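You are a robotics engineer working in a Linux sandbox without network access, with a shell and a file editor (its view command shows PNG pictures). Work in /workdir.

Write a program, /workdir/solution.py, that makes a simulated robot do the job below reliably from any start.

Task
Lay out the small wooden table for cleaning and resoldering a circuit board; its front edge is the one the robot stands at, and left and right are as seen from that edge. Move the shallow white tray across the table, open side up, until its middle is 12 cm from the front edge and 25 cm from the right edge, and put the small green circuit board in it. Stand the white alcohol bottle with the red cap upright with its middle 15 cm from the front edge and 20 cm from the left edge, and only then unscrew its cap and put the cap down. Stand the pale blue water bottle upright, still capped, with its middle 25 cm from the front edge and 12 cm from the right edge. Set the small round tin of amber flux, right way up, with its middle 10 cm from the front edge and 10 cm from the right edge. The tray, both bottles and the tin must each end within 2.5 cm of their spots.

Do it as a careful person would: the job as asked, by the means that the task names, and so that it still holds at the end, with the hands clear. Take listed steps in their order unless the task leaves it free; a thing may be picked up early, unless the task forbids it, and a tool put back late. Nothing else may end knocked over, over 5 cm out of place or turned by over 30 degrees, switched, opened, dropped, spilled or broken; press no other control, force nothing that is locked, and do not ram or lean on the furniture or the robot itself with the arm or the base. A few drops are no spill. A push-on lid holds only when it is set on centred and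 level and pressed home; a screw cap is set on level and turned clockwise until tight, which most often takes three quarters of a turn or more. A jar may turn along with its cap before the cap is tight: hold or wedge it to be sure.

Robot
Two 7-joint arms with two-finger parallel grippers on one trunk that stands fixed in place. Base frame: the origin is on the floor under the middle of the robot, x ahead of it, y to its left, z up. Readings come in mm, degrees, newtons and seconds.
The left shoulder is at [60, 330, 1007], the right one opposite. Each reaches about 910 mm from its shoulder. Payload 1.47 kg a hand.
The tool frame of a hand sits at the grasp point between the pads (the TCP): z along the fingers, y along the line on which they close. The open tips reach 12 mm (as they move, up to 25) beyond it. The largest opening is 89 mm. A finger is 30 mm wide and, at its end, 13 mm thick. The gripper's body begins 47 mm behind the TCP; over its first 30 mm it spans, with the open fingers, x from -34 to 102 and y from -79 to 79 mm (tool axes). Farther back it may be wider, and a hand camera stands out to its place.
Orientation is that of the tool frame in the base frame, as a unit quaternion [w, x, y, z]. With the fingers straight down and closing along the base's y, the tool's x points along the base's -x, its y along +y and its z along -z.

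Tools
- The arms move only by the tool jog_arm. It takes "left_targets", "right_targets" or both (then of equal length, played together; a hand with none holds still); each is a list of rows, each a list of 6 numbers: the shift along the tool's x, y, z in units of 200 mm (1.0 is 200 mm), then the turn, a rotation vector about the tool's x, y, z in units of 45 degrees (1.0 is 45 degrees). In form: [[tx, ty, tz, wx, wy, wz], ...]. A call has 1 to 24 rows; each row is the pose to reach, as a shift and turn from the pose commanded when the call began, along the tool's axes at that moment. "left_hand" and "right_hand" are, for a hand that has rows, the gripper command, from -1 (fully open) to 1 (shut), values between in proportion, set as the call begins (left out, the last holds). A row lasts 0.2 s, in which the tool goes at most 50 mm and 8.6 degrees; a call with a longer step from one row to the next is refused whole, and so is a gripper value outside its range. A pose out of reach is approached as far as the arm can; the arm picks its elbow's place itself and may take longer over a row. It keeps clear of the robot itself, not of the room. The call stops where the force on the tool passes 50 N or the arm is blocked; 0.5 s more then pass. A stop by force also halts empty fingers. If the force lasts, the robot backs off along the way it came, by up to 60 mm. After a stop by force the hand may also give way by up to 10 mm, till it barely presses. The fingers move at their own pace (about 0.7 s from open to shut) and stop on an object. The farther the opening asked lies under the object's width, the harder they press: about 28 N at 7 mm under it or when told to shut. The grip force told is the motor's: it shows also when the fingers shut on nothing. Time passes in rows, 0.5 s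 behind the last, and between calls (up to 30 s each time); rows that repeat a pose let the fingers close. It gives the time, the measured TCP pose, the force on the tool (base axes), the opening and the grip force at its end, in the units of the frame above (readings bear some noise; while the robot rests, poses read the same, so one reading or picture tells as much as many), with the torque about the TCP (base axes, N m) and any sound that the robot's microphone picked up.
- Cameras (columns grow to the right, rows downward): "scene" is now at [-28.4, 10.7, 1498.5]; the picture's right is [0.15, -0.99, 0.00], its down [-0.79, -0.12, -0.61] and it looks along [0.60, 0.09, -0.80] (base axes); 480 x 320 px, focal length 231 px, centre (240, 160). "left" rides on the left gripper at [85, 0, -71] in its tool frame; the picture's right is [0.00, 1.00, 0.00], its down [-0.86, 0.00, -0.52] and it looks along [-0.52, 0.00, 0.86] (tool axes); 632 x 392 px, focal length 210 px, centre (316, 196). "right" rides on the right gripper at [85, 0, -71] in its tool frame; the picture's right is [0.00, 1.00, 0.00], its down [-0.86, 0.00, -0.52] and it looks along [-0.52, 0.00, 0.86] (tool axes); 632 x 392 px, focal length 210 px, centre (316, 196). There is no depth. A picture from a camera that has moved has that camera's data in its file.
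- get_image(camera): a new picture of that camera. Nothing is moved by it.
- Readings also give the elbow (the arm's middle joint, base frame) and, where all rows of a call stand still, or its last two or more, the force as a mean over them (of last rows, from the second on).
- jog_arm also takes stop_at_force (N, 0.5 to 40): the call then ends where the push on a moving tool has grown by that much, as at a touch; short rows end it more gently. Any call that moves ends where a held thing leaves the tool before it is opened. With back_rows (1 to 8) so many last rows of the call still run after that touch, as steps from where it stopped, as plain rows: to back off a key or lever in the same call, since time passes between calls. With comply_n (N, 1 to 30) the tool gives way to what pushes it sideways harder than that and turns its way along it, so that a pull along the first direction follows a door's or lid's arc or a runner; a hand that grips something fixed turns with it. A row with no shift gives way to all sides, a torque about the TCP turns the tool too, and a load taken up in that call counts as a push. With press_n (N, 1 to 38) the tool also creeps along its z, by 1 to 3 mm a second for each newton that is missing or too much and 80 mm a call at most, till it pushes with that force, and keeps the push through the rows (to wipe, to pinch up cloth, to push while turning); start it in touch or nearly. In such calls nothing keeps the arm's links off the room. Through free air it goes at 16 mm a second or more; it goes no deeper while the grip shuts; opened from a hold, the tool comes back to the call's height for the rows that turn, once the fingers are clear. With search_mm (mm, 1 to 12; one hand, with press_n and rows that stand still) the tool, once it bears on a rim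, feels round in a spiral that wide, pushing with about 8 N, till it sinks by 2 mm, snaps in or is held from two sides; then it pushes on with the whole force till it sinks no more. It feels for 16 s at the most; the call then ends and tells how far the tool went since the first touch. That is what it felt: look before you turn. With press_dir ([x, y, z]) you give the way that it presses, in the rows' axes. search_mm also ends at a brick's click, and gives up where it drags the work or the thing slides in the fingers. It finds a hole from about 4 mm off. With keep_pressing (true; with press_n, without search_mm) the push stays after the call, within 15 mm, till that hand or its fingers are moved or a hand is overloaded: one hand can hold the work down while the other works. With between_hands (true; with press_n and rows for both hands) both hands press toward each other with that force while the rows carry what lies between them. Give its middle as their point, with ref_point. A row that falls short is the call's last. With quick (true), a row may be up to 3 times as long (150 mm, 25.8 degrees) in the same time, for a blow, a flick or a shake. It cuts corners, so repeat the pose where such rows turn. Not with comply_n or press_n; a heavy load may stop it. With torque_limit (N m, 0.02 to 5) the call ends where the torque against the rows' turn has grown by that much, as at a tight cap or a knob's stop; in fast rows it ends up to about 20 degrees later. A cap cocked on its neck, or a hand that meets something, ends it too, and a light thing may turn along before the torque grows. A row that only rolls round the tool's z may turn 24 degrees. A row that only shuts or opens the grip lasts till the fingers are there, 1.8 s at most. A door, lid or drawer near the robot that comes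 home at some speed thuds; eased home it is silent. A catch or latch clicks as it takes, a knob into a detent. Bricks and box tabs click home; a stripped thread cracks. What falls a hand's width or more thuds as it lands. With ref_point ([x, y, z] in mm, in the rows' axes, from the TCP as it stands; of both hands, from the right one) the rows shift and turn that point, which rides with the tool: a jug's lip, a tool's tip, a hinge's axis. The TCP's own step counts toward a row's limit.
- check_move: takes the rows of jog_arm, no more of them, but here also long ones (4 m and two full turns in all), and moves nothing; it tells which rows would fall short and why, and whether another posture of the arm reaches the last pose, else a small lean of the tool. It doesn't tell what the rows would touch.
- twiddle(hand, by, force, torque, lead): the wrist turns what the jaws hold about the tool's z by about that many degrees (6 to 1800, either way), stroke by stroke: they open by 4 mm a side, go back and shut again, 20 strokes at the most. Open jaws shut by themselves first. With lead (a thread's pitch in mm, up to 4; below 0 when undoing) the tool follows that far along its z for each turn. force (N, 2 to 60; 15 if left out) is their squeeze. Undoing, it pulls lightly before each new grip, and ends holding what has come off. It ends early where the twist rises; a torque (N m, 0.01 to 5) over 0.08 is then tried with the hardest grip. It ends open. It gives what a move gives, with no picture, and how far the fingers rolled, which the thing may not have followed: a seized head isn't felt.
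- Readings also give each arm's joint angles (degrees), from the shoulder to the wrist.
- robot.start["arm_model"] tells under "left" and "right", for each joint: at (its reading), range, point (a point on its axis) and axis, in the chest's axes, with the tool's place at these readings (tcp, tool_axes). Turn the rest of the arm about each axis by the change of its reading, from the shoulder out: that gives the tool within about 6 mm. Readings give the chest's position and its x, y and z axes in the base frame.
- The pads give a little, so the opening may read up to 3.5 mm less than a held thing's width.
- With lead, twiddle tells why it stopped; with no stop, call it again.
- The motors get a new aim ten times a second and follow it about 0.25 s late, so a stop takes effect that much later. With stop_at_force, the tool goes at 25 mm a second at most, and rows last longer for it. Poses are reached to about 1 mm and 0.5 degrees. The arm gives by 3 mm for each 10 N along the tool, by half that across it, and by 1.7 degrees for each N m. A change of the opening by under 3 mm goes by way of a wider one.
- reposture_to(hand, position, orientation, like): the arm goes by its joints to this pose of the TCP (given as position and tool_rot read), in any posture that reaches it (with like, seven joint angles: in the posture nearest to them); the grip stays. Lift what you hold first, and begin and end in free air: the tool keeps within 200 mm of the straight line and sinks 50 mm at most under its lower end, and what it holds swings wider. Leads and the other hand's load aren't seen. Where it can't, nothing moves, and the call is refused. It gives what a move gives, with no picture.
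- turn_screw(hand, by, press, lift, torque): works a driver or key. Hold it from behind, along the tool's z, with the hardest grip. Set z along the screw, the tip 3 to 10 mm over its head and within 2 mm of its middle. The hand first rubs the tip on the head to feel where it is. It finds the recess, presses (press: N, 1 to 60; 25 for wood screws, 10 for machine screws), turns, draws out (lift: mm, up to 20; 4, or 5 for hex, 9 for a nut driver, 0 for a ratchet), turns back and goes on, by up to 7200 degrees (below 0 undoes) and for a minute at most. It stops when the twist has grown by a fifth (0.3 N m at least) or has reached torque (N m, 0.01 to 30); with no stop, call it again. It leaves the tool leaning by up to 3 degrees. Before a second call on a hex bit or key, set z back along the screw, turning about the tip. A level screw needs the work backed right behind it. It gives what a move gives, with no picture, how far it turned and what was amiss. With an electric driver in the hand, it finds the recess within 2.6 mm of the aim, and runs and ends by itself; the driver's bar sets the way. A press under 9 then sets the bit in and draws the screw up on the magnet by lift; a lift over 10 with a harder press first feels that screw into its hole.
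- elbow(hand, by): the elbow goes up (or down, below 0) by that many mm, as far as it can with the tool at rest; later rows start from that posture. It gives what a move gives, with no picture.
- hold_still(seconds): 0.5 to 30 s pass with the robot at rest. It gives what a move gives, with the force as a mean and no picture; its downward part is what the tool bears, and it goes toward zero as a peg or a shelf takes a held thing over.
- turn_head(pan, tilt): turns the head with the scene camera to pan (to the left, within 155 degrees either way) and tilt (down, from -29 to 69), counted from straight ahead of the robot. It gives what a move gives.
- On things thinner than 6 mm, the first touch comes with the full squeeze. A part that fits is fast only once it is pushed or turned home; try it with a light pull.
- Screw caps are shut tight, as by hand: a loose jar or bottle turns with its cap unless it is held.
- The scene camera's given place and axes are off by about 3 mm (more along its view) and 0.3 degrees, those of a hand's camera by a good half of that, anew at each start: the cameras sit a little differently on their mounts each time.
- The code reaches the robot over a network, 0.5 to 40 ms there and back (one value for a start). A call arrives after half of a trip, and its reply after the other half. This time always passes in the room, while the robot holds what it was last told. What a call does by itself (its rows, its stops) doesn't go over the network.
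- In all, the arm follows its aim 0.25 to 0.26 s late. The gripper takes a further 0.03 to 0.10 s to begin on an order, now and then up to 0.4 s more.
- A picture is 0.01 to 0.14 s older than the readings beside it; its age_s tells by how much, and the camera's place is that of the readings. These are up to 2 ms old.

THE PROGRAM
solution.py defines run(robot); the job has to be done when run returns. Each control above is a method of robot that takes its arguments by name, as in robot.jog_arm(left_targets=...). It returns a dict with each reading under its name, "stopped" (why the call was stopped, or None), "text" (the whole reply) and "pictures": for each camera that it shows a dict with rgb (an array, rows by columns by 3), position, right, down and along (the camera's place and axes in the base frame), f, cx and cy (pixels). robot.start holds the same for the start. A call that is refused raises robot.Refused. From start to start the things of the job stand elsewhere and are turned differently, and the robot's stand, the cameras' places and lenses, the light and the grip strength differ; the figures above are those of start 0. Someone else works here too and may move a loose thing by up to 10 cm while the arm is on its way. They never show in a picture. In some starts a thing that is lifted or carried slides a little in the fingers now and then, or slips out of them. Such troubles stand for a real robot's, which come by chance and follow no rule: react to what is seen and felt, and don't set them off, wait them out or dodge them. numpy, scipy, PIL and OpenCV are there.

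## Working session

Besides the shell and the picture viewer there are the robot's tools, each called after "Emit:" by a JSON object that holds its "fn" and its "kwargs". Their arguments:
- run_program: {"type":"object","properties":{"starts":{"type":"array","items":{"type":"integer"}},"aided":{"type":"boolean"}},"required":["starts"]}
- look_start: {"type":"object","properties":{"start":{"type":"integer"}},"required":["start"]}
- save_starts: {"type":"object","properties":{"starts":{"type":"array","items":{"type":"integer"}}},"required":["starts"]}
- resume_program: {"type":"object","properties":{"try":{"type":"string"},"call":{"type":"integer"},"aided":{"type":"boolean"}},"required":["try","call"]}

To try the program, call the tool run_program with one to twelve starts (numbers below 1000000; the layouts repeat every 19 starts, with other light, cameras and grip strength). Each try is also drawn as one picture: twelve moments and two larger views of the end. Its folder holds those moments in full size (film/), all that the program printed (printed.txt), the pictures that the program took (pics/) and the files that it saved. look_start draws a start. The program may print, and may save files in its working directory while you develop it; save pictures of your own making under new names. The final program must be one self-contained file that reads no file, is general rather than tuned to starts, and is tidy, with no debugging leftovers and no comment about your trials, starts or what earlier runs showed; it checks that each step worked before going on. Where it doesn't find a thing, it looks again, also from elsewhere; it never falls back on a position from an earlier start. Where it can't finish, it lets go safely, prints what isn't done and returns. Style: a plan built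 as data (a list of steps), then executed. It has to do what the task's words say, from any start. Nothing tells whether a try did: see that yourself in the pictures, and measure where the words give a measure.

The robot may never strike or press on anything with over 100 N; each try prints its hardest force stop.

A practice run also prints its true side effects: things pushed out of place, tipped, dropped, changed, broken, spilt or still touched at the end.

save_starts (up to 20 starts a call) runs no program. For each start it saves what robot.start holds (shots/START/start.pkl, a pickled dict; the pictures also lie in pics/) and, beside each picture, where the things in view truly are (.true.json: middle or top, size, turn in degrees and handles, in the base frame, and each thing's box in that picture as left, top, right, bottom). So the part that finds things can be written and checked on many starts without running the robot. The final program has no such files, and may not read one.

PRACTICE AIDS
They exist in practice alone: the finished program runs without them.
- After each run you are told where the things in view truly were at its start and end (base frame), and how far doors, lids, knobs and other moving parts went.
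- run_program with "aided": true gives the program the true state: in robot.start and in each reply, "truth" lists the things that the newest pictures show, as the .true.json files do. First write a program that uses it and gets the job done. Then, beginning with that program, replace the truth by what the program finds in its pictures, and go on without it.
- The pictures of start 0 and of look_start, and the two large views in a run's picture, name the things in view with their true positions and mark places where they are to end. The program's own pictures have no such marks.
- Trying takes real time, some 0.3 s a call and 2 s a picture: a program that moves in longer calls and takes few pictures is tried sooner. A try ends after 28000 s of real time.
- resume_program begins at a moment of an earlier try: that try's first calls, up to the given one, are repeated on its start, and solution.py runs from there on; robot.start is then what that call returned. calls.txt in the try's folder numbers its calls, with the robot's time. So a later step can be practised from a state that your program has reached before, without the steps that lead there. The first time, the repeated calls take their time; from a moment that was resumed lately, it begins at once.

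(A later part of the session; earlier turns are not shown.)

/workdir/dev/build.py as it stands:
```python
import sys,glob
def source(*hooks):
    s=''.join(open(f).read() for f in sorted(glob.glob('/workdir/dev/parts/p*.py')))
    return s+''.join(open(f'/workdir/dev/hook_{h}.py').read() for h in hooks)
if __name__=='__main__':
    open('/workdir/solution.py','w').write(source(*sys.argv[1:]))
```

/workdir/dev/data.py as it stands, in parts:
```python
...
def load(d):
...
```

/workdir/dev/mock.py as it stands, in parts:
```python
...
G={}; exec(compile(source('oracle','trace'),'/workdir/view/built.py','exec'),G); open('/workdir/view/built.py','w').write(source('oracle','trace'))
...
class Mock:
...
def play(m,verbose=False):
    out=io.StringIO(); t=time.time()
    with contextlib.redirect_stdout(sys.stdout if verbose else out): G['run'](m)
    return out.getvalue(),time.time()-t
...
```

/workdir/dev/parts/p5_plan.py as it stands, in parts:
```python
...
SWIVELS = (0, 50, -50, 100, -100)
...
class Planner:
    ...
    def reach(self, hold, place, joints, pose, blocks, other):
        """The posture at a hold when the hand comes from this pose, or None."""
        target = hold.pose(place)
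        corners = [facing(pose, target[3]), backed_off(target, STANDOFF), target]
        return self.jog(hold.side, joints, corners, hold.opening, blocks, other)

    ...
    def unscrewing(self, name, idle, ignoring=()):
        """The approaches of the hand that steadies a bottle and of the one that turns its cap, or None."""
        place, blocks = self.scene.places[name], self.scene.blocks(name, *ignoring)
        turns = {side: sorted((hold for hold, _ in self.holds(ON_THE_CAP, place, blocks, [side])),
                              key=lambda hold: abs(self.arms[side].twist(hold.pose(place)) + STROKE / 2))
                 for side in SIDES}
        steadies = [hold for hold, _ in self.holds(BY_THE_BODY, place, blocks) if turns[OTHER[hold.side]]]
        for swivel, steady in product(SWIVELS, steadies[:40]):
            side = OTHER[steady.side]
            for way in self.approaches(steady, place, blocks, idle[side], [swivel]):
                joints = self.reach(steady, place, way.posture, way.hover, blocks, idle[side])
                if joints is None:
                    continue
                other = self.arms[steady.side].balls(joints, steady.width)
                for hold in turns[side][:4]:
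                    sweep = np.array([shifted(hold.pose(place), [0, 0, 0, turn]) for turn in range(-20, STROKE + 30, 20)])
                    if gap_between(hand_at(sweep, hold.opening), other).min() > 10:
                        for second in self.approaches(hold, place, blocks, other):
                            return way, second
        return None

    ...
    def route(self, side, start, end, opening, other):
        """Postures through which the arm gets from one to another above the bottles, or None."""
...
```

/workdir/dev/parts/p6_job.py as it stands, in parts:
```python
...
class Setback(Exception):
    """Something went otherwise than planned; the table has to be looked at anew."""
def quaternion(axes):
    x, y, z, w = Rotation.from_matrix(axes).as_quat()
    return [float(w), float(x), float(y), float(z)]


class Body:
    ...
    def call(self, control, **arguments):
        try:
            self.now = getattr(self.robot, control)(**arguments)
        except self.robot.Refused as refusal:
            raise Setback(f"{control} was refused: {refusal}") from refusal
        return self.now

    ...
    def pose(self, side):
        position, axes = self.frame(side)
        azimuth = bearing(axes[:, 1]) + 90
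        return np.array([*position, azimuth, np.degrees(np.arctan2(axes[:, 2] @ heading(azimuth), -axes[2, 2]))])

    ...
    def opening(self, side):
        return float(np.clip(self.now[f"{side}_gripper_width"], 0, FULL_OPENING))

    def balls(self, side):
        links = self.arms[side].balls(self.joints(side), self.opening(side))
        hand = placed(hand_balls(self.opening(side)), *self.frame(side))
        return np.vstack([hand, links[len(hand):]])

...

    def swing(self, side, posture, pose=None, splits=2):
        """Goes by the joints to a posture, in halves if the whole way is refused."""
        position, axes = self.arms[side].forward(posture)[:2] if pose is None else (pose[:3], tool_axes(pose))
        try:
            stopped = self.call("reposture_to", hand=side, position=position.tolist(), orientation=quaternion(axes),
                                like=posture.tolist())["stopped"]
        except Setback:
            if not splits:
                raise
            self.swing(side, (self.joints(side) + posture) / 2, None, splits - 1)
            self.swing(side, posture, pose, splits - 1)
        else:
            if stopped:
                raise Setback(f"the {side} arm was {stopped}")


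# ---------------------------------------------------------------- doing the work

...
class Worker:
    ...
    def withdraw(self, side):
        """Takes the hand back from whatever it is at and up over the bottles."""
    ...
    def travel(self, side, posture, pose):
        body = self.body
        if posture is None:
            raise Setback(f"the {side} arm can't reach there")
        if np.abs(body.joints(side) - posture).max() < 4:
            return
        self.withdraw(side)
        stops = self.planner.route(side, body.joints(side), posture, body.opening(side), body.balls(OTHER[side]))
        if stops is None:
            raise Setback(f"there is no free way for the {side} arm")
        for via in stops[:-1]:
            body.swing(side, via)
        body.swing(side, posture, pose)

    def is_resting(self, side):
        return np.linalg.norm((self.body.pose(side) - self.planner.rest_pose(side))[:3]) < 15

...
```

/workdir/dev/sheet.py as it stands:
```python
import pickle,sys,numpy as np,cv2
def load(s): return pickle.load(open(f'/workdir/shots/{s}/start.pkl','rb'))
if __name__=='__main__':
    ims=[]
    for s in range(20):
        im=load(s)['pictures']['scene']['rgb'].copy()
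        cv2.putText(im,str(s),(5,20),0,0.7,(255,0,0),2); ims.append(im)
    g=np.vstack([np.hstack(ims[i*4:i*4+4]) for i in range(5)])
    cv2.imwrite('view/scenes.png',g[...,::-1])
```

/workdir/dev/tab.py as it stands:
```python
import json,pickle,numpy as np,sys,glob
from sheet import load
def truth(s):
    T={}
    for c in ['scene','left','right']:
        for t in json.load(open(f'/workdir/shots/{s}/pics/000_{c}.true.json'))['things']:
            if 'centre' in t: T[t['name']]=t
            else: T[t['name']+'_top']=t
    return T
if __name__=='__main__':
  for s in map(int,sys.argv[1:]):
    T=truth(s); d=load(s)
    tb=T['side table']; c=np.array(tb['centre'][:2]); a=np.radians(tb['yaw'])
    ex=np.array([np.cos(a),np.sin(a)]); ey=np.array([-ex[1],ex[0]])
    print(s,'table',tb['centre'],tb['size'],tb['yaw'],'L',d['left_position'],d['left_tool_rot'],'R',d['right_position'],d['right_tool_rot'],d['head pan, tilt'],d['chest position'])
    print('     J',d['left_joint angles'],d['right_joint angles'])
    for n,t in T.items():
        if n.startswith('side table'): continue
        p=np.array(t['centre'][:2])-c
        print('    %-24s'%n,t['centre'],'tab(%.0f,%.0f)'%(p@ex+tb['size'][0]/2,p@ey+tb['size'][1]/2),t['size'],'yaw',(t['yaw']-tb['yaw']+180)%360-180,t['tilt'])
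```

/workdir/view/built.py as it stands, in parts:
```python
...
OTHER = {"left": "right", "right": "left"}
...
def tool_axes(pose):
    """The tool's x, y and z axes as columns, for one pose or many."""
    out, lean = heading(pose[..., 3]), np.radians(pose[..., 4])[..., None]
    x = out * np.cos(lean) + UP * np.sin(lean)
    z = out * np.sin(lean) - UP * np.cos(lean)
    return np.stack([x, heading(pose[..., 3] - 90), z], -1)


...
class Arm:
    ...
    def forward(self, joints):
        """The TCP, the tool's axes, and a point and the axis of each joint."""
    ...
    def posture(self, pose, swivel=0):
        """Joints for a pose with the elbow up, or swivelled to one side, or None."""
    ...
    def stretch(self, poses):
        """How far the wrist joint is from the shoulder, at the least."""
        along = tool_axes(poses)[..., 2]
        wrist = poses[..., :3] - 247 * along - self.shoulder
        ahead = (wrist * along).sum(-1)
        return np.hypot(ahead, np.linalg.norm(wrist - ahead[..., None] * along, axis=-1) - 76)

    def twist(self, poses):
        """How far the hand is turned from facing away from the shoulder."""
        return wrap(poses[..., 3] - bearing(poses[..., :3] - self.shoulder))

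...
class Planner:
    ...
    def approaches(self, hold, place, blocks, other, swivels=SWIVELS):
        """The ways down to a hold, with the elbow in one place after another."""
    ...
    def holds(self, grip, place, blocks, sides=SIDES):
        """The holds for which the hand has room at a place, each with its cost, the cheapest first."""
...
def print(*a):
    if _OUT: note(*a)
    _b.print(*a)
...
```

```bash
cd /workdir; grep -A26 -m1 "UNSCREW" runs/029_start51/trace.txt | cut -c1-220; echo ====; grep -A48 -m1 "TRANSFER board" runs/029_start56/trace.txt | cut -c1-220
```

```text
UNSCREW alcohol bottle right turn60 w69 lean85 shift0 left turn255 w35 lean0 shift0 cpu 45.3
   115.7 reposture L [-211.6  374.2  400.1   30.    35.3] J[-50, -44, -1, 131, 32, 78, -69] w54.9 g0.0 F[0.3, 0.3, 0.4] dq=0.9 
   120.1 reposture R [471.4  49.  531.3  42.9  90. ] J[24, -21, -10, 119, -120, 19, 42] w70.9 g0.1 F[0.1, 0.4, 0.2] dq=117.3 
   124.2 reposture R [217.1  92.5 268.4 104.9  84.7] J[-51, 93, 105, 156, 27, -48, -106] w70.9 g0.2 F[-0.1, 0.0, -0.6] dq=73.7 
   125.1 jog_arm   R [217.2  92.6 268.3 105.1  85. ] J[-51, 93, 104, 156, 27, -48, -106] w88.9 g0.0 F[-0.1, 0.7, -0.2] {'right_hand': -1.0} 
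   look#16 lsr | tra [388, 117] d2= e2 | boa [390, 113] d3= e2 | tin [60, 143] d4 e1 | alc [200, 154] d2 e2 | wat [395, 297] d4 e3 | cap - | clutter 3 cpu 0.7
unscrew the cap of the alcohol bottle and put it down: there is no room to take the alcohol bottle
SURVEY {'tray'} cpu 48.0
   129.2 reposture R [-17.  233.1 309.  124.8  74.2] J[-4, 38, 74, 123, 5, -27, -57] w88.9 g0.0 F[-0.2, 0.6, 0.0] dq=3.6 
   131.4 reposture R [297.4 174.  380.6  77.8  35.2] J[14, -2, 18, 105, 1, 42, -1] w88.9 g0.1 F[-0.7, -0.2, -0.4] dq=18.6 
   look#17 slr | tra [388, 118] d3 e2 | boa [390, 115] d3 e2 | tin [60, 143] d4 e1 | alc [201, 154] d3 e2 | wat [396, 297] d3 e2 | cap - | clutter 3 cpu 0.7
UNSCREW alcohol bottle right turn90 w69 lean85 shift0 left turn255 w35 lean0 shift0 cpu 50.8
   137.1 reposture R [245.1 110.  268.8 134.8  85.1] J[-23, 7, 36, 130, 93, 75, -136] w88.9 g0.1 F[-0.2, 0.3, 0.1] dq=2.7 
   137.8 jog_arm   R [244.6 110.  268.5 134.8  85.2] J[-23, 7, 36, 130, 93, 75, -136] w88.9 g0.1 F[0.0, -0.8, -0.4] {'right_hand': -1.0} 
   look#18 lsr | tra [388, 118] d3= e2 | boa [390, 115] d3= e2 | tin [58, 142] d3 e3 | alc [200, 153] d2 e3 | wat [395, 295] d4 e4 | cap - | clutter 3 cpu 0.3
   141.0 jog_arm   R [242.7 108.2  81.9 135.   84.8] J[-18, 38, 31, 126, 89, 65, -160] w88.9 g0.0 F[0.7, 0.4, -0.3]  
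   look#19 sr | tra - | boa - | tin [57, 144] d3 e4 | alc [200, 153] d2= e3 | wat [395, 295] d4= e4 | cap - | clutter 3 cpu 0.1
   142.5 jog_arm   R [234.  119.3  81.9 134.9  85.1] J[-17, 38, 32, 125, 90, 64, -160] w88.9 g0.1 F[-0.2, -1.1, -0.4]  
   look#20 sr | tra - | boa - | tin [57, 143] d3 e4 | alc [200, 153] d2= e3 | wat [395, 295] d4= e4 | cap - | clutter 3 cpu 0.1
   145.7 jog_arm   R [202.3 149.5  78.2 135.2  85.1] J[-12, 41, 34, 122, 94, 60, -161] w88.9 g0.0 F[-0.8, 0.3, 0.0] {'stop_at_force': 3} 
   146.8 jog_arm   R [202.5 149.7  78.5 135.   85.1] J[-12, 41, 34, 122, 94, 60, -161] w68.4 g28.4 F[0.7, 0.1, 0.5] {'right_hand': -0.28} 
   149.1 reposture L [201.3 152.9 244.7 -60.   -0.2] J[32, 6, 2, 103, 0, 71, -71] w54.9 g0.0 F[0.0, -0.4, -0.6] dq=1.9 
   149.8 jog_arm   L [201.2 153.4 244.5 -59.8  -0.1] J[32, 6, 2, 103, 0, 71, -71] w54.9 g0.1 F[0.4, -0.2, 0.4] {'left_hand': -0.24} 
   look#21 rsl | tra - | boa [390, 115] d3= e2 | tin [58, 146] d4 e4 | alc [198, 153] d2 e2 | wat [394, 297] d5 e4 | cap - | clutter 3 cpu 0.5
   151.9 jog_arm   L [197.6 153.3 244.4 -60.3   0.4] J[32, 5, 2, 104, 0, 70, -72] w54.9 g0.1 F[0.2, -0.4, 0.1]  
   look#22 sl | tra - | boa [390, 115] d3= e2 | tin [58, 146] d4 e4 | alc [198, 153] d2 e2 | wat [394, 296] d5 e4 | cap - | clutter 3 cpu 0.4
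   154.0 jog_arm   L [198.1 152.3 206.8 -59.8  -0.3] J[32, 7, 2, 109, -1, 64, -70] w54.9 g0.0 F[-0.4, -0.2, 0.3]  
====
TRANSFER board left turn90 w60 lean25 shift0 [390.3 117.9   3.  179.8] cpu 27.8
    56.5 reposture L [243.3 261.1 231.  -88.5  24.9] J[6, 39, 9, 60, 16, 94, -120] w88.9 g0.1 F[0.5, 0.1, -0.4] dq=3.2 
    57.5 jog_arm   L [243.3 261.3 229.8 -88.5  24.9] J[6, 39, 9, 60, 16, 94, -120] w70.7 g0.0 F[-0.3, 0.3, -1.1] {'left_hand': -0.6} 
   look#6 rsl | tra [390, 115] d3 e3 | boa [243, 234] d2 e2 | tin [38, 27] d3 e4 | alc [134, 208] d2 e4 | wat [476, 343] d4= e1 | cap - | clutter 4 cpu 0.5
put the board in the tray: there is no room to take the board
SURVEY {'tray'} cpu 29.3
    61.2 reposture L [-235.9  332.8  400.    33.7   35.3] J[-53, -44, -2, 132, 31, 78, -68] w70.7 g0.1 F[-0.4, -0.4, -1.3] dq=1.5 
    64.1 reposture R [288.6 127.5 380.2  78.   34.7] J[26, -2, 7, 104, 0, 42, 0] w88.7 g0.1 F[0.5, -0.9, 0.1] dq=7.2 
   look#7 slr | tra [389, 116] d3 e2 | boa [241, 234] d3 e2 | tin [39, 28] d4 e4 | alc [131, 209] d2 e1 | wat [475, 342] d4 e1 | cap - | clutter 4 cpu 0.4
TRANSFER board left turn180 w42 lean-15 shift0 [389.2 116.2   3.  179.4] cpu 31.7
    69.4 reposture R [ 466.9 -328.8  400.6   68.    35. ] J[-40, -44, -2, 131, 30, 77, -67] w88.7 g0.1 F[0.8, -0.6, -0.2] dq=2.9 
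    71.9 reposture L [251.1 234.6 233.4   2.8 -15. ] J[25, 43, -1, 49, -4, 102, -18] w70.7 g0.1 F[-0.3, -0.9, -0.1] dq=0.4 
    72.8 jog_arm   L [250.7 234.9 233.2   2.9 -14.9] J[25, 43, -1, 49, -4, 102, -18] w52.9 g0.0 F[-0.3, 0.1, 0.6] {'left_hand': -0.19} 
   look#8 rsl | tra [389, 117] d4 e2 | boa [244, 236] d2 e2 | tin [38, 27] d4 e4 | alc [136, 209] d3 e5 | wat - | cap - | clutter 4 cpu 0.4
    75.8 jog_arm   L [252.7 236.4  84.7   1.1 -15.3] J[25, 45, 0, 71, -5, 79, -17] w52.9 g0.1 F[-0.7, 0.0, 0.2]  
   look#9 sl | tra [389, 117] d4= e2 | boa [245, 237] d2 e3 | tin [38, 27] d4= e4 | alc [136, 209] d3= e5 | wat - | cap - | clutter 4 cpu 0.2
    78.6 jog_arm   L [245.3 236.7  47.8   1.9 -15. ] J[24, 45, 0, 76, -5, 73, -17] w52.9 g0.0 F[-0.1, -0.3, 0.3]  
   look#10 sl | tra [389, 117] d4= e2 | boa [245, 237] d2 e3 | tin [38, 27] d4= e4 | alc [136, 209] d3= e5 | wat - | cap - | clutter 4 cpu 0.2
    81.3 jog_arm   L [238.2 237.6  25.5   2.3 -14.7] J[24, 45, 0, 80, -5, 69, -16] w52.9 g0.1 F[-0.3, 0.6, 1.1] {'stop_at_force': 3} stopped in row 2 (left hand): the force on the tool changed by as much as was asked; th
    82.4 jog_arm   L [238.5 237.6  25.4   2.4 -14.5] J[24, 45, 0, 80, -5, 69, -16] w53.4 g0.5 F[-1.3, 1.4, 4.0] {'press_n': 4} 
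    84.6 jog_arm   L [238.9 237.4  27.5   2.4 -14.4] J[23, 45, 0, 79, -5, 69, -17] w39.1 g0.2 F[0.0, -1.1, 2.6] {'left_hand': 0.12, 'press_n': 4} stopped in row 5 (left hand): the held thing left the tool; the commanded 
    85.5 jog_arm   L [238.  237.8  26.3   2.3 -14.8] J[24, 45, 0, 79, -5, 69, -16] w52.9 g0.1 F[-0.5, 0.6, -0.1] {'left_hand': -0.19} 
    87.4 jog_arm   L [251.  240.8 232.2   2.3 -14.8] J[24, 43, 0, 49, -5, 102, -19] w52.9 g0.0 F[0.1, 0.7, -1.1]  
put the board in the tray: the fingers did not get the board
SURVEY {'tray'} cpu 36.0
    89.8 reposture L [-235.9  333.4  400.3   33.3   34.9] J[-53, -43, -1, 131, 31, 78, -69] w52.9 g0.1 F[-0.2, -0.1, 0.4] dq=1.1 
    92.7 reposture R [289.1 127.9 380.   78.1  35.1] J[22, -2, 11, 105, 1, 42, -1] w88.7 g0.1 F[0.2, -0.5, -0.4] dq=11.2 
   look#11 slr | tra [389, 117] d3 e2 | boa [242, 225] d3 e2 | tin [39, 28] d4 e4 | alc [131, 209] d2 e1 | wat [476, 342] d4 e0 | cap - | clutter 4 cpu 0.5
TRANSFER board right turn180 w42 lean-15 shift0 [389.1 116.6   3.  179.8] cpu 39.6
    99.4 reposture R [245.2 175.5 233.2   0.  -14.8] J[29, 39, 6, 59, 11, 85, 77] w88.7 g0.2 F[0.8, 0.0, 0.1] dq=2.6 
   100.5 jog_arm   R [245.3 175.6 233.3   0.1 -15.1] J[29, 39, 6, 58, 11, 86, 78] w52.8 g0.1 F[-0.2, 0.8, 0.5] {'right_hand': -0.19} 
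   look#12 lsr | tra [389, 117] d3= e2 | boa [242, 226] d3 e0 | tin [36, 28] d3 e2 | alc [133, 209] d3 e3 | wat - | cap - | clutter 4 cpu 0.4
   103.6 jog_arm   R [250.5 225.3  84.3   0.2 -14.9] J[31, 57, 6, 51, 10, 75, 76] w52.8 g0.0 F[0.7, 0.6, 0.2]  
   look#13 sr | tra [389, 117] d3= e2 | boa [242, 227] d2 e1 | tin [36, 28] d3= e2 | alc [133, 209] d3= e3 | wat - | cap - | clutter 4 cpu 0.2
   106.6 jog_arm   R [243.3 226.8  49.    0.7 -14.9] J[31, 60, 6, 53, 10, 71, 75] w52.8 g0.0 F[0.6, -0.1, 0.5]  
   look#14 sr | tra [389, 117] d3= e2 | boa [242, 228] d2 e1 | tin [36, 28] d3= e2 | alc [133, 209] d3= e3 | wat - | cap - | clutter 4 cpu 0.2
   109.3 jog_arm   R [235.3 228.8  25.5   0.2 -14.9] J[32, 61, 6, 54, 10, 68, 75] w52.8 g0.1 F[-0.4, -0.6, 0.3] {'stop_at_force': 3} stopped in row 2 (right hand): the force on the tool changed by as much as was asked; t
   110.4 jog_arm   R [235.5 228.6  25.3   0.2 -14.9] J[32, 61, 6, 54, 10, 68, 75] w53.0 g1.0 F[-1.8, -2.0, 4.0] {'press_n': 4} 
   112.3 jog_arm   R [236.4 228.8  27.3   0.2 -14.8] J[32, 61, 6, 54, 10, 68, 75] w40.8 g4.2 F[0.3, -0.3, 3.6] {'right_hand': 0.12, 'press_n': 4} 
   113.6 jog_arm   R [236.  226.9  53.    1.1 -15.1] J[32, 59, 6, 53, 10, 72, 75] w40.8 g4.1 F[-0.2, -0.1, 0.9]  
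   114.3 jog_arm   R [236.  226.9  57.    1.1 -15.1] J[32, 59, 6, 53, 10, 72, 75] w40.8 g4.3 F[0.1, 0.3, -0.7]  
   117.8 jog_arm   R [389.2 111.6  57.3  89.7 -15.2] J[18, 51, 12, 66, -14, 79, -13] w40.8 g4.2 F[0.4, -0.4, -0.3]  
   look#15 sr | tra [387, 117] d4 e1 | boa [389, 118] d4 e2 | tin [36, 28] d3= e2 | alc [133, 209] d3= e3 | wat - | cap - | clutter 4 cpu 0.8
   121.3 jog_arm   R [388.8 111.3  31.2  89.7 -15. ] J[18, 52, 12, 67, -15, 76, -13] w40.8 g4.2 F[0.0, 0.2, -0.3] {'stop_at_force': 3} stopped in row 2 (right hand): the force on the tool changed by as much as was asked;
   122.2 jog_arm   R [388.8 111.2  31.   89.7 -15. ] J[18, 52, 12, 67, -15, 76, -13] w53.2 g0.2 F[0.4, -0.1, -0.2] {'right_hand': -0.19} 
   124.6 jog_arm   R [371.3  78.1 231.   89.7 -15. ] J[18, 36, 13, 62, -12, 98, -15] w53.2 g0.0 F[-0.2, -0.6, -0.3]  
   look#16 sr | tra [387, 117] d2 e0 | boa [389, 116] d3 e1 | tin [37, 27] d4 e3 | alc [133, 209] d3= e3 | wat - | cap - | clutter 4 cpu 0.3
TRANSFER alcohol bottle left turn345 w35 lean0 shift0 [200.  150.    0.   44.8] cpu 47.5
   128.8 reposture R [ 467.2 -328.9  400.2   67.9   34.9] J[-39, -44, -2, 132, 30, 77, -67] w53.2 g0.0 F[0.5, -0.1, -0.5] dq=3.6 
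```

```bash
cd /workdir; cat > dev/ends.py <<'E'
import sys,glob,cv2,numpy as np,os
ims=[]
for d in sorted(glob.glob(f'/workdir/runs/{sys.argv[1]}_*')):
    f=sorted(glob.glob(d+'/pics/*_scene.png'))[-1]
    im=cv2.imread(f); h,w=im.shape[:2]
    import json
    c=json.load(open(f[:-4]+'.json'))
    hsv=cv2.cvtColor(im,cv2.COLOR_BGR2HSV); m=((hsv[...,0]>5)&(hsv[...,0]<22)&(hsv[...,1]>90)&(hsv[...,2]>70)).astype(np.uint8)
    n,l,st,ce=cv2.connectedComponentsWithStats(cv2.morphologyEx(m,cv2.MORPH_CLOSE,np.ones((7,7))))
    k=1+np.argmax(st[1:,4]); x,y=ce[k]
    x0=int(np.clip(x-105,0,w-210)); y0=int(np.clip(y-85,0,h-160))
    im=cv2.resize(im[y0:y0+160,x0:x0+210],None,fx=2,fy=2,interpolation=cv2.INTER_CUBIC)
    cv2.putText(im,os.path.basename(d),(4,16),0,0.6,(0,255,255),2); ims.append(im)
while len(ims)%4: ims.append(ims[0]*0)
cv2.imwrite('/workdir/view/ends.png',np.vstack([np.hstack(ims[i:i+4]) for i in range(0,len(ims),4)]))
E
python3 dev/ends.py 029
```

```text
(no output)
```

View /workdir/view/ends.png

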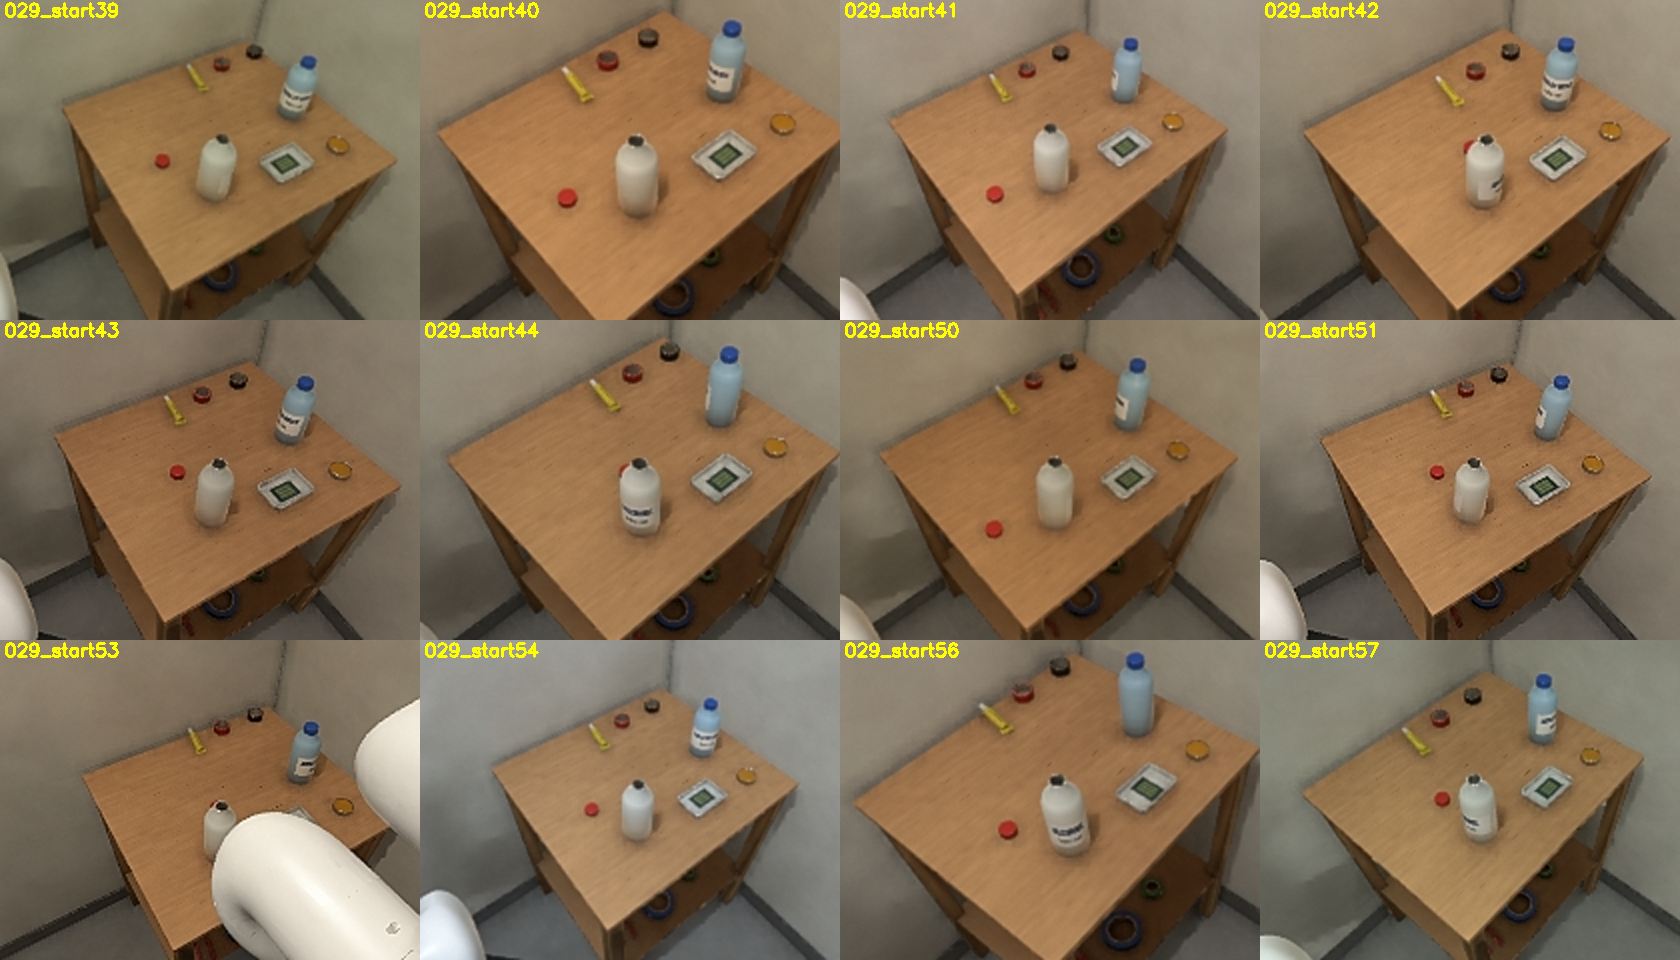

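```bash
cd /workdir; for f in runs/029_*/trace.txt runs/015_*/printed.txt; do awk -v f=$f '/^[A-Z]/{ctx=$0} /dq=/{split($0,a,"dq="); if (a[2]+0>22) print f, substr(ctx,1,60), "|", substr($0,1,110), a[2]}  /!!/{print f, substr(ctx,1,60), $0}' $f; done | cut -c6-250; cat runs/029_*/trace.txt | grep -c "dq="; cat dev/mock.py
```

```text
029_start51/trace.txt UNSCREW alcohol bottle right turn60 w69 lean85 shift0 left t |    120.1 reposture R [471.4  49.  531.3  42.9  90. ] J[24, -21, -10, 119, -120, 19, 42] w70.9 g0.1 F[0.1, 0.4, 117.3 
029_start51/trace.txt UNSCREW alcohol bottle right turn60 w69 lean85 shift0 left t |    124.2 reposture R [217.1  92.5 268.4 104.9  84.7] J[-51, 93, 105, 156, 27, -48, -106] w70.9 g0.2 F[-0.1, 0. 73.7 
015_start30/printed.txt TRANSFER water bottle right turn15 w35 lean60 shift0 [520.      !! reposture_to right reposture_to was refused: it found no way there; nothing moved
015_start32/printed.txt SURVEY {'alcohol bottle'} cpu 40.6 |    156.7 reposture R [110.5 187.  380.5  95.4  34.9] J[28, -2, 22, 104, 1, 42, 0] w70.9 g0.0 F[0.3, 0.1, 0.6]  22.6 
015_start37/printed.txt UNSCREW alcohol bottle right turn60 w69 lean85 shift0 left t |     95.6 reposture R [523.4 -71.2 433.7  52.7  80.4] J[-66, -39, 48, 141, -44, -31, 8] w88.7 g0.1 F[0.0, -0.1, 47.3 
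219
"""kinematic mock of the robot, to try the planner"""
import sys,time,io,contextlib; sys.path.insert(0,'/workdir/dev')
import numpy as np
from build import source
from sheet import load
from tab import truth
G={}; exec(compile(source('oracle','trace'),'/workdir/view/built.py','exec'),G); open('/workdir/view/built.py','w').write(source('oracle','trace'))
from scipy.spatial.transform import Rotation as Rot
class Refused(Exception): pass
W={'parts tray':[75],'bare logic board':[60,42],'flux tin':[50],'alcohol bottle':[35,69,26],'distilled water bottle':[35],'lid':[35]}
class Mock:
    Refused=Refused
    def __init__(s,n,things=None,table=None,mover=None):
        st=load(n); T=truth(n); s.arms={h:G['Arm'](st,h) for h in G['SIDES']}
        s.q={h:np.array(st[h+'_joint angles'],float) for h in G['SIDES']}; s.w={h:88.9 for h in s.q}; s.g={h:0 for h in s.q}; s.held={h:None for h in s.q}; s.t=0
        s.table=table or T['side table']; s.th={k:dict(c=np.array(T[k]['centre'],float),yaw=T[k]['yaw']) for k in W if k!='lid'} if things is None else things
        s.mover=mover
        s.start={**st,**s.reply(),'truth':s.truth()}; s.start['arm_model']=st['arm_model']
    sigma=0; rng=np.random.default_rng(0)
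    def noise(s): return s.rng.normal(0,s.sigma,2)
    def truth(s): return [s.table]+[dict(name=k,centre=list(v['c']),yaw=v['yaw']) for k,v in s.th.items()]
    def reply(s,stopped=None):
        r={'stopped':stopped,'text':'','t':s.t}
        for h in s.q:
            p,R=s.arms[h].forward(s.q[h])[:2]
            r.update({h+'_position':list(p),h+'_tool_rot':G['quaternion'](R),h+'_joint angles':list(s.q[h]),h+'_gripper_width':s.w[h],h+'_grasp_force':s.g[h],h+'_force':0})
        return r
    def get_image(s,camera): return {'truth':s.truth()}
    def setq(s,h,q):
        p0,R0=s.arms[h].forward(s.q[h])[:2]; p,R=s.arms[h].forward(q)[:2]; s.q[h]=q
        for k in s.held[h] or []:
            t=s.th[k]; D=R@R0.T; t['c']=p+D@(t['c']-p0); t['yaw']+=np.degrees(np.arctan2(D[1,0],D[0,0]))
    def jog_arm(s,**k):
        h='left' if 'left_targets' in k else 'right'; rows=np.array(k[h+'_targets']); p,R=s.arms[h].forward(s.q[h])[:2]
        d=np.diff(np.vstack([np.zeros(6),rows]),axis=0)
        assert len(rows)<=24 and np.linalg.norm(d[:,:3],axis=1).max()*200<=50
        if h+'_hand' in k:
            w=(1-k[h+'_hand'])/2*88.9
            if w>s.w[h]: s.held[h]=None; s.g[h]=0; s.w[h]=w
            else:
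                s.w[h]=w
                tip=p+R[:,2]*15
                for n,t in s.th.items():
                    ws=[x for x in W[n] if w<x<w+12.5]
                    if ws and np.hypot(*(t['c']-tip)[:2])<40 and (tip[2]>800)==('bottle' in n):
                        s.w[h]=ws[0]; s.g[h]=20; s.held[h]=[n]+(['bare logic board'] if n=='parts tray' and np.hypot(*(t['c']-s.th['bare logic board']['c'])[:2])<20 else [])
        last=np.zeros(6)
        for row in rows:
            for f in (0.5,1):
                x=last+(row-last)*f; X=R@Rot.from_rotvec(x[3:]*45,degrees=True).as_matrix(); P=p+R@x[:3]*200
                q=s.arms[h].solve(s.q[h],P,X,20)
                if q is None: print('   MOCK: out of envelope'); return s.reply()
                s.setq(h,q)
            s.t+=max(0.2,np.linalg.norm((row-last)[:3])*200/25 if 'stop_at_force' in k else 0); last=row
        s.t+=0.5
        if s.mover: s.mover(s,h)
        return s.reply()
    def reposture_to(s,hand,position,orientation,like):
        s.t+=1+np.abs(s.q[hand]-like).max()/60; s.q[hand]=np.array(like)
        if s.mover: s.mover(s,hand)
        return s.reply()
    def twiddle(s,hand,**k):
        p,R=s.arms[hand].forward(s.q[hand])[:2]; q=s.q[hand]
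        for a in range(0,131,10):
            q2=s.arms[hand].solve(q,p+[0,0,9*a/130],R@Rot.from_euler('z',-a,degrees=True).as_matrix(),20)
            if q2 is None: break
            q=q2
        s.q[hand]=q; s.th['lid']=dict(c=s.th['alcohol bottle']['c']+[0,0,90],yaw=0); s.held[hand]=['lid']; s.w[hand]=35; s.g[hand]=25; s.t+=30
        return s.reply()
def play(m,verbose=False):
    out=io.StringIO(); t=time.time()
    with contextlib.redirect_stdout(sys.stdout if verbose else out): G['run'](m)
    return out.getvalue(),time.time()-t
if __name__=='__main__':
    v='-v' in sys.argv
    for n in [int(a) for a in sys.argv[1:] if a!='-v'] or range(19):
        m=Mock(n); o,t=play(m,v)
        print('== start',n,'sim %.0f s, cpu %.0f s, repostures %d'%(m.t,t,o.count('reposture')))
        for l in o.split('\n'):
            if l and not l.startswith(('  ','SURVEY')) or 'MOCK' in l: print('   ',l)
```

```bash
cd /workdir; cat > dev/t5.py <<'E'
import sys; sys.path.insert(0,'/workdir/dev')
from mock import *
P=G['Planner']; old=P.unscrewing
class Stop(Exception): pass
def spy(self,name,idle,ignoring=()):
    place, blocks = self.scene.places[name], self.scene.blocks(name, *ignoring)
    for hold,cost in self.holds(G['BY_THE_BODY'],place,blocks)[:10]:
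        arm=self.arms[hold.side]; pose=hold.pose(place)
        ok=[(sw,[np.round(w.posture).astype(int).tolist() for w in self.approaches(hold,place,blocks,idle[G['OTHER'][hold.side]],[sw])]) for sw in G['SWIVELS']]
        print(hold.side,hold.turn,hold.lean,'cost %.0f stretch %.0f twist %.0f'%(cost,arm.stretch(pose),arm.twist(pose)),[(s,w[0]) for s,w in ok if w][:2],file=sys.stderr)
    r=old(self,name,idle,ignoring); print('->',r[0].hold.side,r[0].hold.turn,r[0].hold.lean,r[0].posture.round(),file=sys.stderr)
    raise Stop
P.unscrewing=spy
for n in map(int,sys.argv[1:]):
    print('start',n,file=sys.stderr)
    try: play(Mock(n))
    except Stop: pass
E
export OMP_NUM_THREADS=1 OPENBLAS_NUM_THREADS=1; timeout 500 python3 dev/t5.py 13 18 3 1; python3 -c "
import sys; sys.path.insert(0,'dev')
from sheet import load
print(load(0)['arm_model']['right']['range'])"
```

```text
[[-175.0, 175.0], [-116.0, 118.0], [-175.0, 175.0], [-3.0, 181.0], [-175.0, 175.0], [-95.0, 178.0], [-175.0, 175.0]]start 13
right 75 85 cost 3 stretch 349 twist 34 [(50, [-66, 79, 94, 151, -6, -11, -75]), (-50, [51, -8, -33, 143, 110, 61, -141])]
right 15 85 cost 4 stretch 336 twist -27 []
right 45 85 cost 4 stretch 329 twist 3 []
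right 0 85 cost 4 stretch 370 twist -42 [(50, [23, -1, 47, 137, -101, 72, 137])]
right 90 85 cost 5 stretch 391 twist 49 [(0, [-25, 7, 37, 130, 92, 75, -136]), (50, [-65, 74, 95, 137, 24, 19, -101])]
left 15 85 cost 5 stretch 349 twist 49 []
right 30 85 cost 5 stretch 327 twist -12 []
right 60 85 cost 5 stretch 329 twist 19 [(0, [-55, 48, 83, 157, -27, -47, -36]), (50, [-56, 51, 84, 157, -24, -46, -40])]
left 270 85 cost 6 stretch 373 twist -56 [(0, [-24, 5, 22, 132, 84, 87, -136]), (50, [-81, 60, 94, 136, 40, 39, -113])]
right 345 85 cost 6 stretch 421 twist -57 [(0, [103, 14, -32, 122, -83, 80, 133]), (50, [37, 16, 40, 122, -93, 94, 134])]
-> right 90 85 [ -25.    7.   37.  130.   92.   75. -136.]
start 18
right 45 85 cost 0 stretch 377 twist 3 []
right 30 85 cost 1 stretch 375 twist -12 []
right 60 85 cost 2 stretch 375 twist 18 [(0, [-42, 45, 75, 147, -28, -47, -30]), (50, [-44, 51, 79, 148, -23, -45, -38])]
right 15 85 cost 3 stretch 383 twist -27 []
right 75 85 cost 3 stretch 394 twist 33 [(50, [-56, 78, 91, 142, -10, -11, -71]), (-50, [31, 1, -10, 134, 114, 62, -140])]
right 0 85 cost 4 stretch 415 twist -42 [(50, [47, 8, 20, 128, -105, 72, 136]), (100, [-80, -9, 145, 127, -101, 66, 137])]
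left 15 85 cost 4 stretch 340 twist 44 [(50, [-14, 11, 75, 133, -104, 84, 135])]
left 285 85 cost 5 stretch 347 twist -46 [(50, [-88, 74, 99, 146, 26, 17, -102]), (-50, [67, 14, -72, 131, 103, 88, -134])]
right 90 85 cost 5 stretch 435 twist 48 [(0, [-30, 18, 49, 121, 89, 65, -134]), (50, [-55, 76, 93, 128, 18, 18, -96])]
right 345 85 cost 6 stretch 466 twist -57 [(0, [105, 24, -39, 112, -79, 72, 130]), (50, [50, 21, 25, 112, -94, 91, 131])]
-> right 60 85 [-42.  45.  75. 147. -28. -47. -30.]
start 3
right 45 85 cost 0 stretch 377 twist 3 []
right 30 85 cost 1 stretch 374 twist -12 []
right 60 85 cost 2 stretch 375 twist 18 [(0, [-43, 45, 75, 147, -28, -47, -30]), (50, [-45, 51, 79, 148, -23, -45, -38])]
right 15 85 cost 3 stretch 383 twist -27 []
right 75 85 cost 3 stretch 394 twist 33 [(50, [-56, 78, 91, 142, -10, -11, -71]), (-50, [31, 1, -10, 134, 114, 62, -140])]
right 0 85 cost 4 stretch 415 twist -42 [(50, [47, 8, 20, 128, -105, 72, 136]), (100, [-80, -9, 145, 127, -101, 66, 137])]
left 15 85 cost 4 stretch 340 twist 44 [(50, [-14, 11, 75, 133, -104, 84, 135])]
left 285 85 cost 5 stretch 347 twist -46 [(50, [-88, 74, 99, 146, 26, 17, -102]), (-50, [77, -16, -77, 140, 87, 65, -137])]
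right 90 85 cost 5 stretch 434 twist 48 [(0, [-30, 18, 49, 121, 89, 65, -134]), (50, [-55, 76, 93, 128, 18, 18, -96])]
left 30 85 cost 6 stretch 395 twist 59 [(0, [87, 9, -24, 126, -81, 87, 134]), (50, [11, 15, 58, 126, -90, 101, 135])]
-> right 60 85 [-43.  45.  75. 147. -28. -47. -30.]
start 1
right 30 85 cost 3 stretch 332 twist -6 []
right 60 85 cost 3 stretch 337 twist 24 [(0, [-65, 73, 94, 156, -4, -31, -71]), (50, [-65, 64, 88, 155, -22, -33, -52])]
right 45 85 cost 3 stretch 332 twist 9 []
left 0 85 cost 4 stretch 350 twist 35 [(50, [21, -7, 38, 142, -107, 62, 141])]
right 0 85 cost 4 stretch 360 twist -37 [(50, [24, -5, 37, 140, -107, 65, 140])]
right 15 85 cost 4 stretch 335 twist -21 []
right 75 85 cost 4 stretch 365 twist 39 [(50, [-71, 80, 95, 146, 5, -1, -85]), (-50, [51, -3, -41, 138, 104, 68, -139])]
left 285 85 cost 4 stretch 362 twist -40 [(50, [-73, 80, 96, 147, 8, 2, -88]), (-50, [54, -3, -46, 139, 102, 69, -138])]
left 330 85 cost 5 stretch 325 twist 5 []
left 15 85 cost 5 stretch 395 twist 50 [(0, [100, 8, -35, 129, -90, 77, 135]), (50, [23, 9, 46, 129, -96, 86, 135])]
-> right 60 85 [-65.  73.  94. 156.  -4. -31. -71.]
```

```bash
cd /workdir; python3 - <<'E'
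p='dev/parts/p6_job.py'; s=open(p).read()
old=s[s.index("        self.withdraw(side)\n        stops = self.planner.route"):s.index("    def is_resting")]
new='''        self.withdraw(side)
        for _ in range(3):
            stops = self.planner.route(side, body.joints(side), posture, body.opening(side), body.balls(OTHER[side]))
            if stops is not None and all(body.swing(side, via) for via in stops[:-1]):
                body.swing(side, posture, pose)
                return
        raise Setback(f"there is no free way for the {side} arm")

'''
new=new.replace('''            if stops is not None and all(''','''            if stops is None:
                break
            if all(''')
s=s.replace(old,new)
old=s[s.index("    def swing("):s.index("# ---------------------------------------------------------------- doing the work")]
new='''    def swing(self, side, posture, pose=None, splits=2):
        """Goes by the joints to a posture, in halves if the whole way is refused; tells whether it got into it."""
        position, axes = self.arms[side].forward(posture)[:2] if pose is None else (pose[:3], tool_axes(pose))
        try:
            stopped = self.call("reposture_to", hand=side, position=position.tolist(), orientation=quaternion(axes),
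                                like=posture.tolist())["stopped"]
        except Setback:
            if not splits:
                raise
            self.swing(side, (self.joints(side) + posture) / 2, None, splits - 1)
            return self.swing(side, posture, pose, splits - 1)
        if stopped:
            raise Setback(f"the {side} arm was {stopped}")
        return np.abs(self.joints(side) - posture).max() < 25


'''
s=s.replace(old,new)
open(p,'w').write(s)
p='dev/parts/p5_plan.py'; s=open(p).read()
s=s.replace('''        for swivel, steady in product(SWIVELS, steadies[:40]):
            side = OTHER[steady.side]
            for way in self.approaches(steady, place, blocks, idle[side], [swivel]):
                joints = self.reach(steady, place, way.posture, way.hover, blocks, idle[side])
                if joints is None:
                    continue
''','''        for is_easy, swivel, steady in product((True, False), SWIVELS, steadies[:40]):
            side = OTHER[steady.side]
            for way in self.approaches(steady, place, blocks, idle[side], [swivel]):
                joints = self.reach(steady, place, way.posture, way.hover, blocks, idle[side])
                if joints is None or is_easy != (way.posture[5] > 30):
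                    continue
''').replace("for is_easy, swivel","for wrist_down, swivel").replace("is_easy != (way","wrist_down != (way")
open(p,'w').write(s)
E
cat dev/hook_oracle.py; cat dev/tab.py | head -30
```

```text
# ======== development hooks: truth instead of vision (mock only)
NAMES = {"parts tray": "tray", "bare logic board": "board", "flux tin": "tin", "alcohol bottle": "alcohol bottle",
         "distilled water bottle": "water bottle"}
_R = []
def find_table(views):
    t = [t for t in _R[0].start["truth"] if t["name"] == "side table" and "centre" in t][0]
    return Table(np.array(t["centre"][:2]), t["yaw"])
def _first(self):
    _R[:] = [self.body.robot]; return []
def observe(views, scene, overview):
    seen = set()
    for t in _R[0].get_image(camera="scene")["truth"]:
        if "centre" not in t: continue
        name = NAMES.get(t["name"])
        if t["name"] == "lid" and t["centre"][2] < TOP + 40: name = "cap"
        if not name: continue
        old = scene.places.get(name)
        yaw = 0.0 if KINDS[name].is_round else t["yaw"] if old is None else old.yaw + wrap(t["yaw"] - old.yaw, 180)
        xy = np.array(t["centre"][:2], float) + _R[0].noise()
        scene.places[name] = Place(xy, yaw, old.lift if old else 0.0, doubt=2.0)
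        seen.add(name)
    if scene.kinds["alcohol bottle"] is OPEN_BOTTLE and "lid" not in _R[0].th: scene.note_cap("alcohol bottle", True)
    if scene.kinds["alcohol bottle"] is not OPEN_BOTTLE: seen.add("cap")
    T = scene.table
    scene.clutter = [prism(T.to_base((400, 490)), TOP + 40, (150, 25), 0, T.yaw)]
    return seen
Worker.first_views, Worker.views = _first, lambda self, *c: []
import json,pickle,numpy as np,sys,glob
from sheet import load
def truth(s):
    T={}
    for c in ['scene','left','right']:
        for t in json.load(open(f'/workdir/shots/{s}/pics/000_{c}.true.json'))['things']:
            if 'centre' in t: T[t['name']]=t
            else: T[t['name']+'_top']=t
    return T
if __name__=='__main__':
  for s in map(int,sys.argv[1:]):
    T=truth(s); d=load(s)
    tb=T['side table']; c=np.array(tb['centre'][:2]); a=np.radians(tb['yaw'])
    ex=np.array([np.cos(a),np.sin(a)]); ey=np.array([-ex[1],ex[0]])
    print(s,'table',tb['centre'],tb['size'],tb['yaw'],'L',d['left_position'],d['left_tool_rot'],'R',d['right_position'],d['right_tool_rot'],d['head pan, tilt'],d['chest position'])
    print('     J',d['left_joint angles'],d['right_joint angles'])
    for n,t in T.items():
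        if n.startswith('side table'): continue
        p=np.array(t['centre'][:2])-c
        print('    %-24s'%n,t['centre'],'tab(%.0f,%.0f)'%(p@ex+tb['size'][0]/2,p@ey+tb['size'][1]/2),t['size'],'yaw',(t['yaw']-tb['yaw']+180)%360-180,t['tilt'])
```

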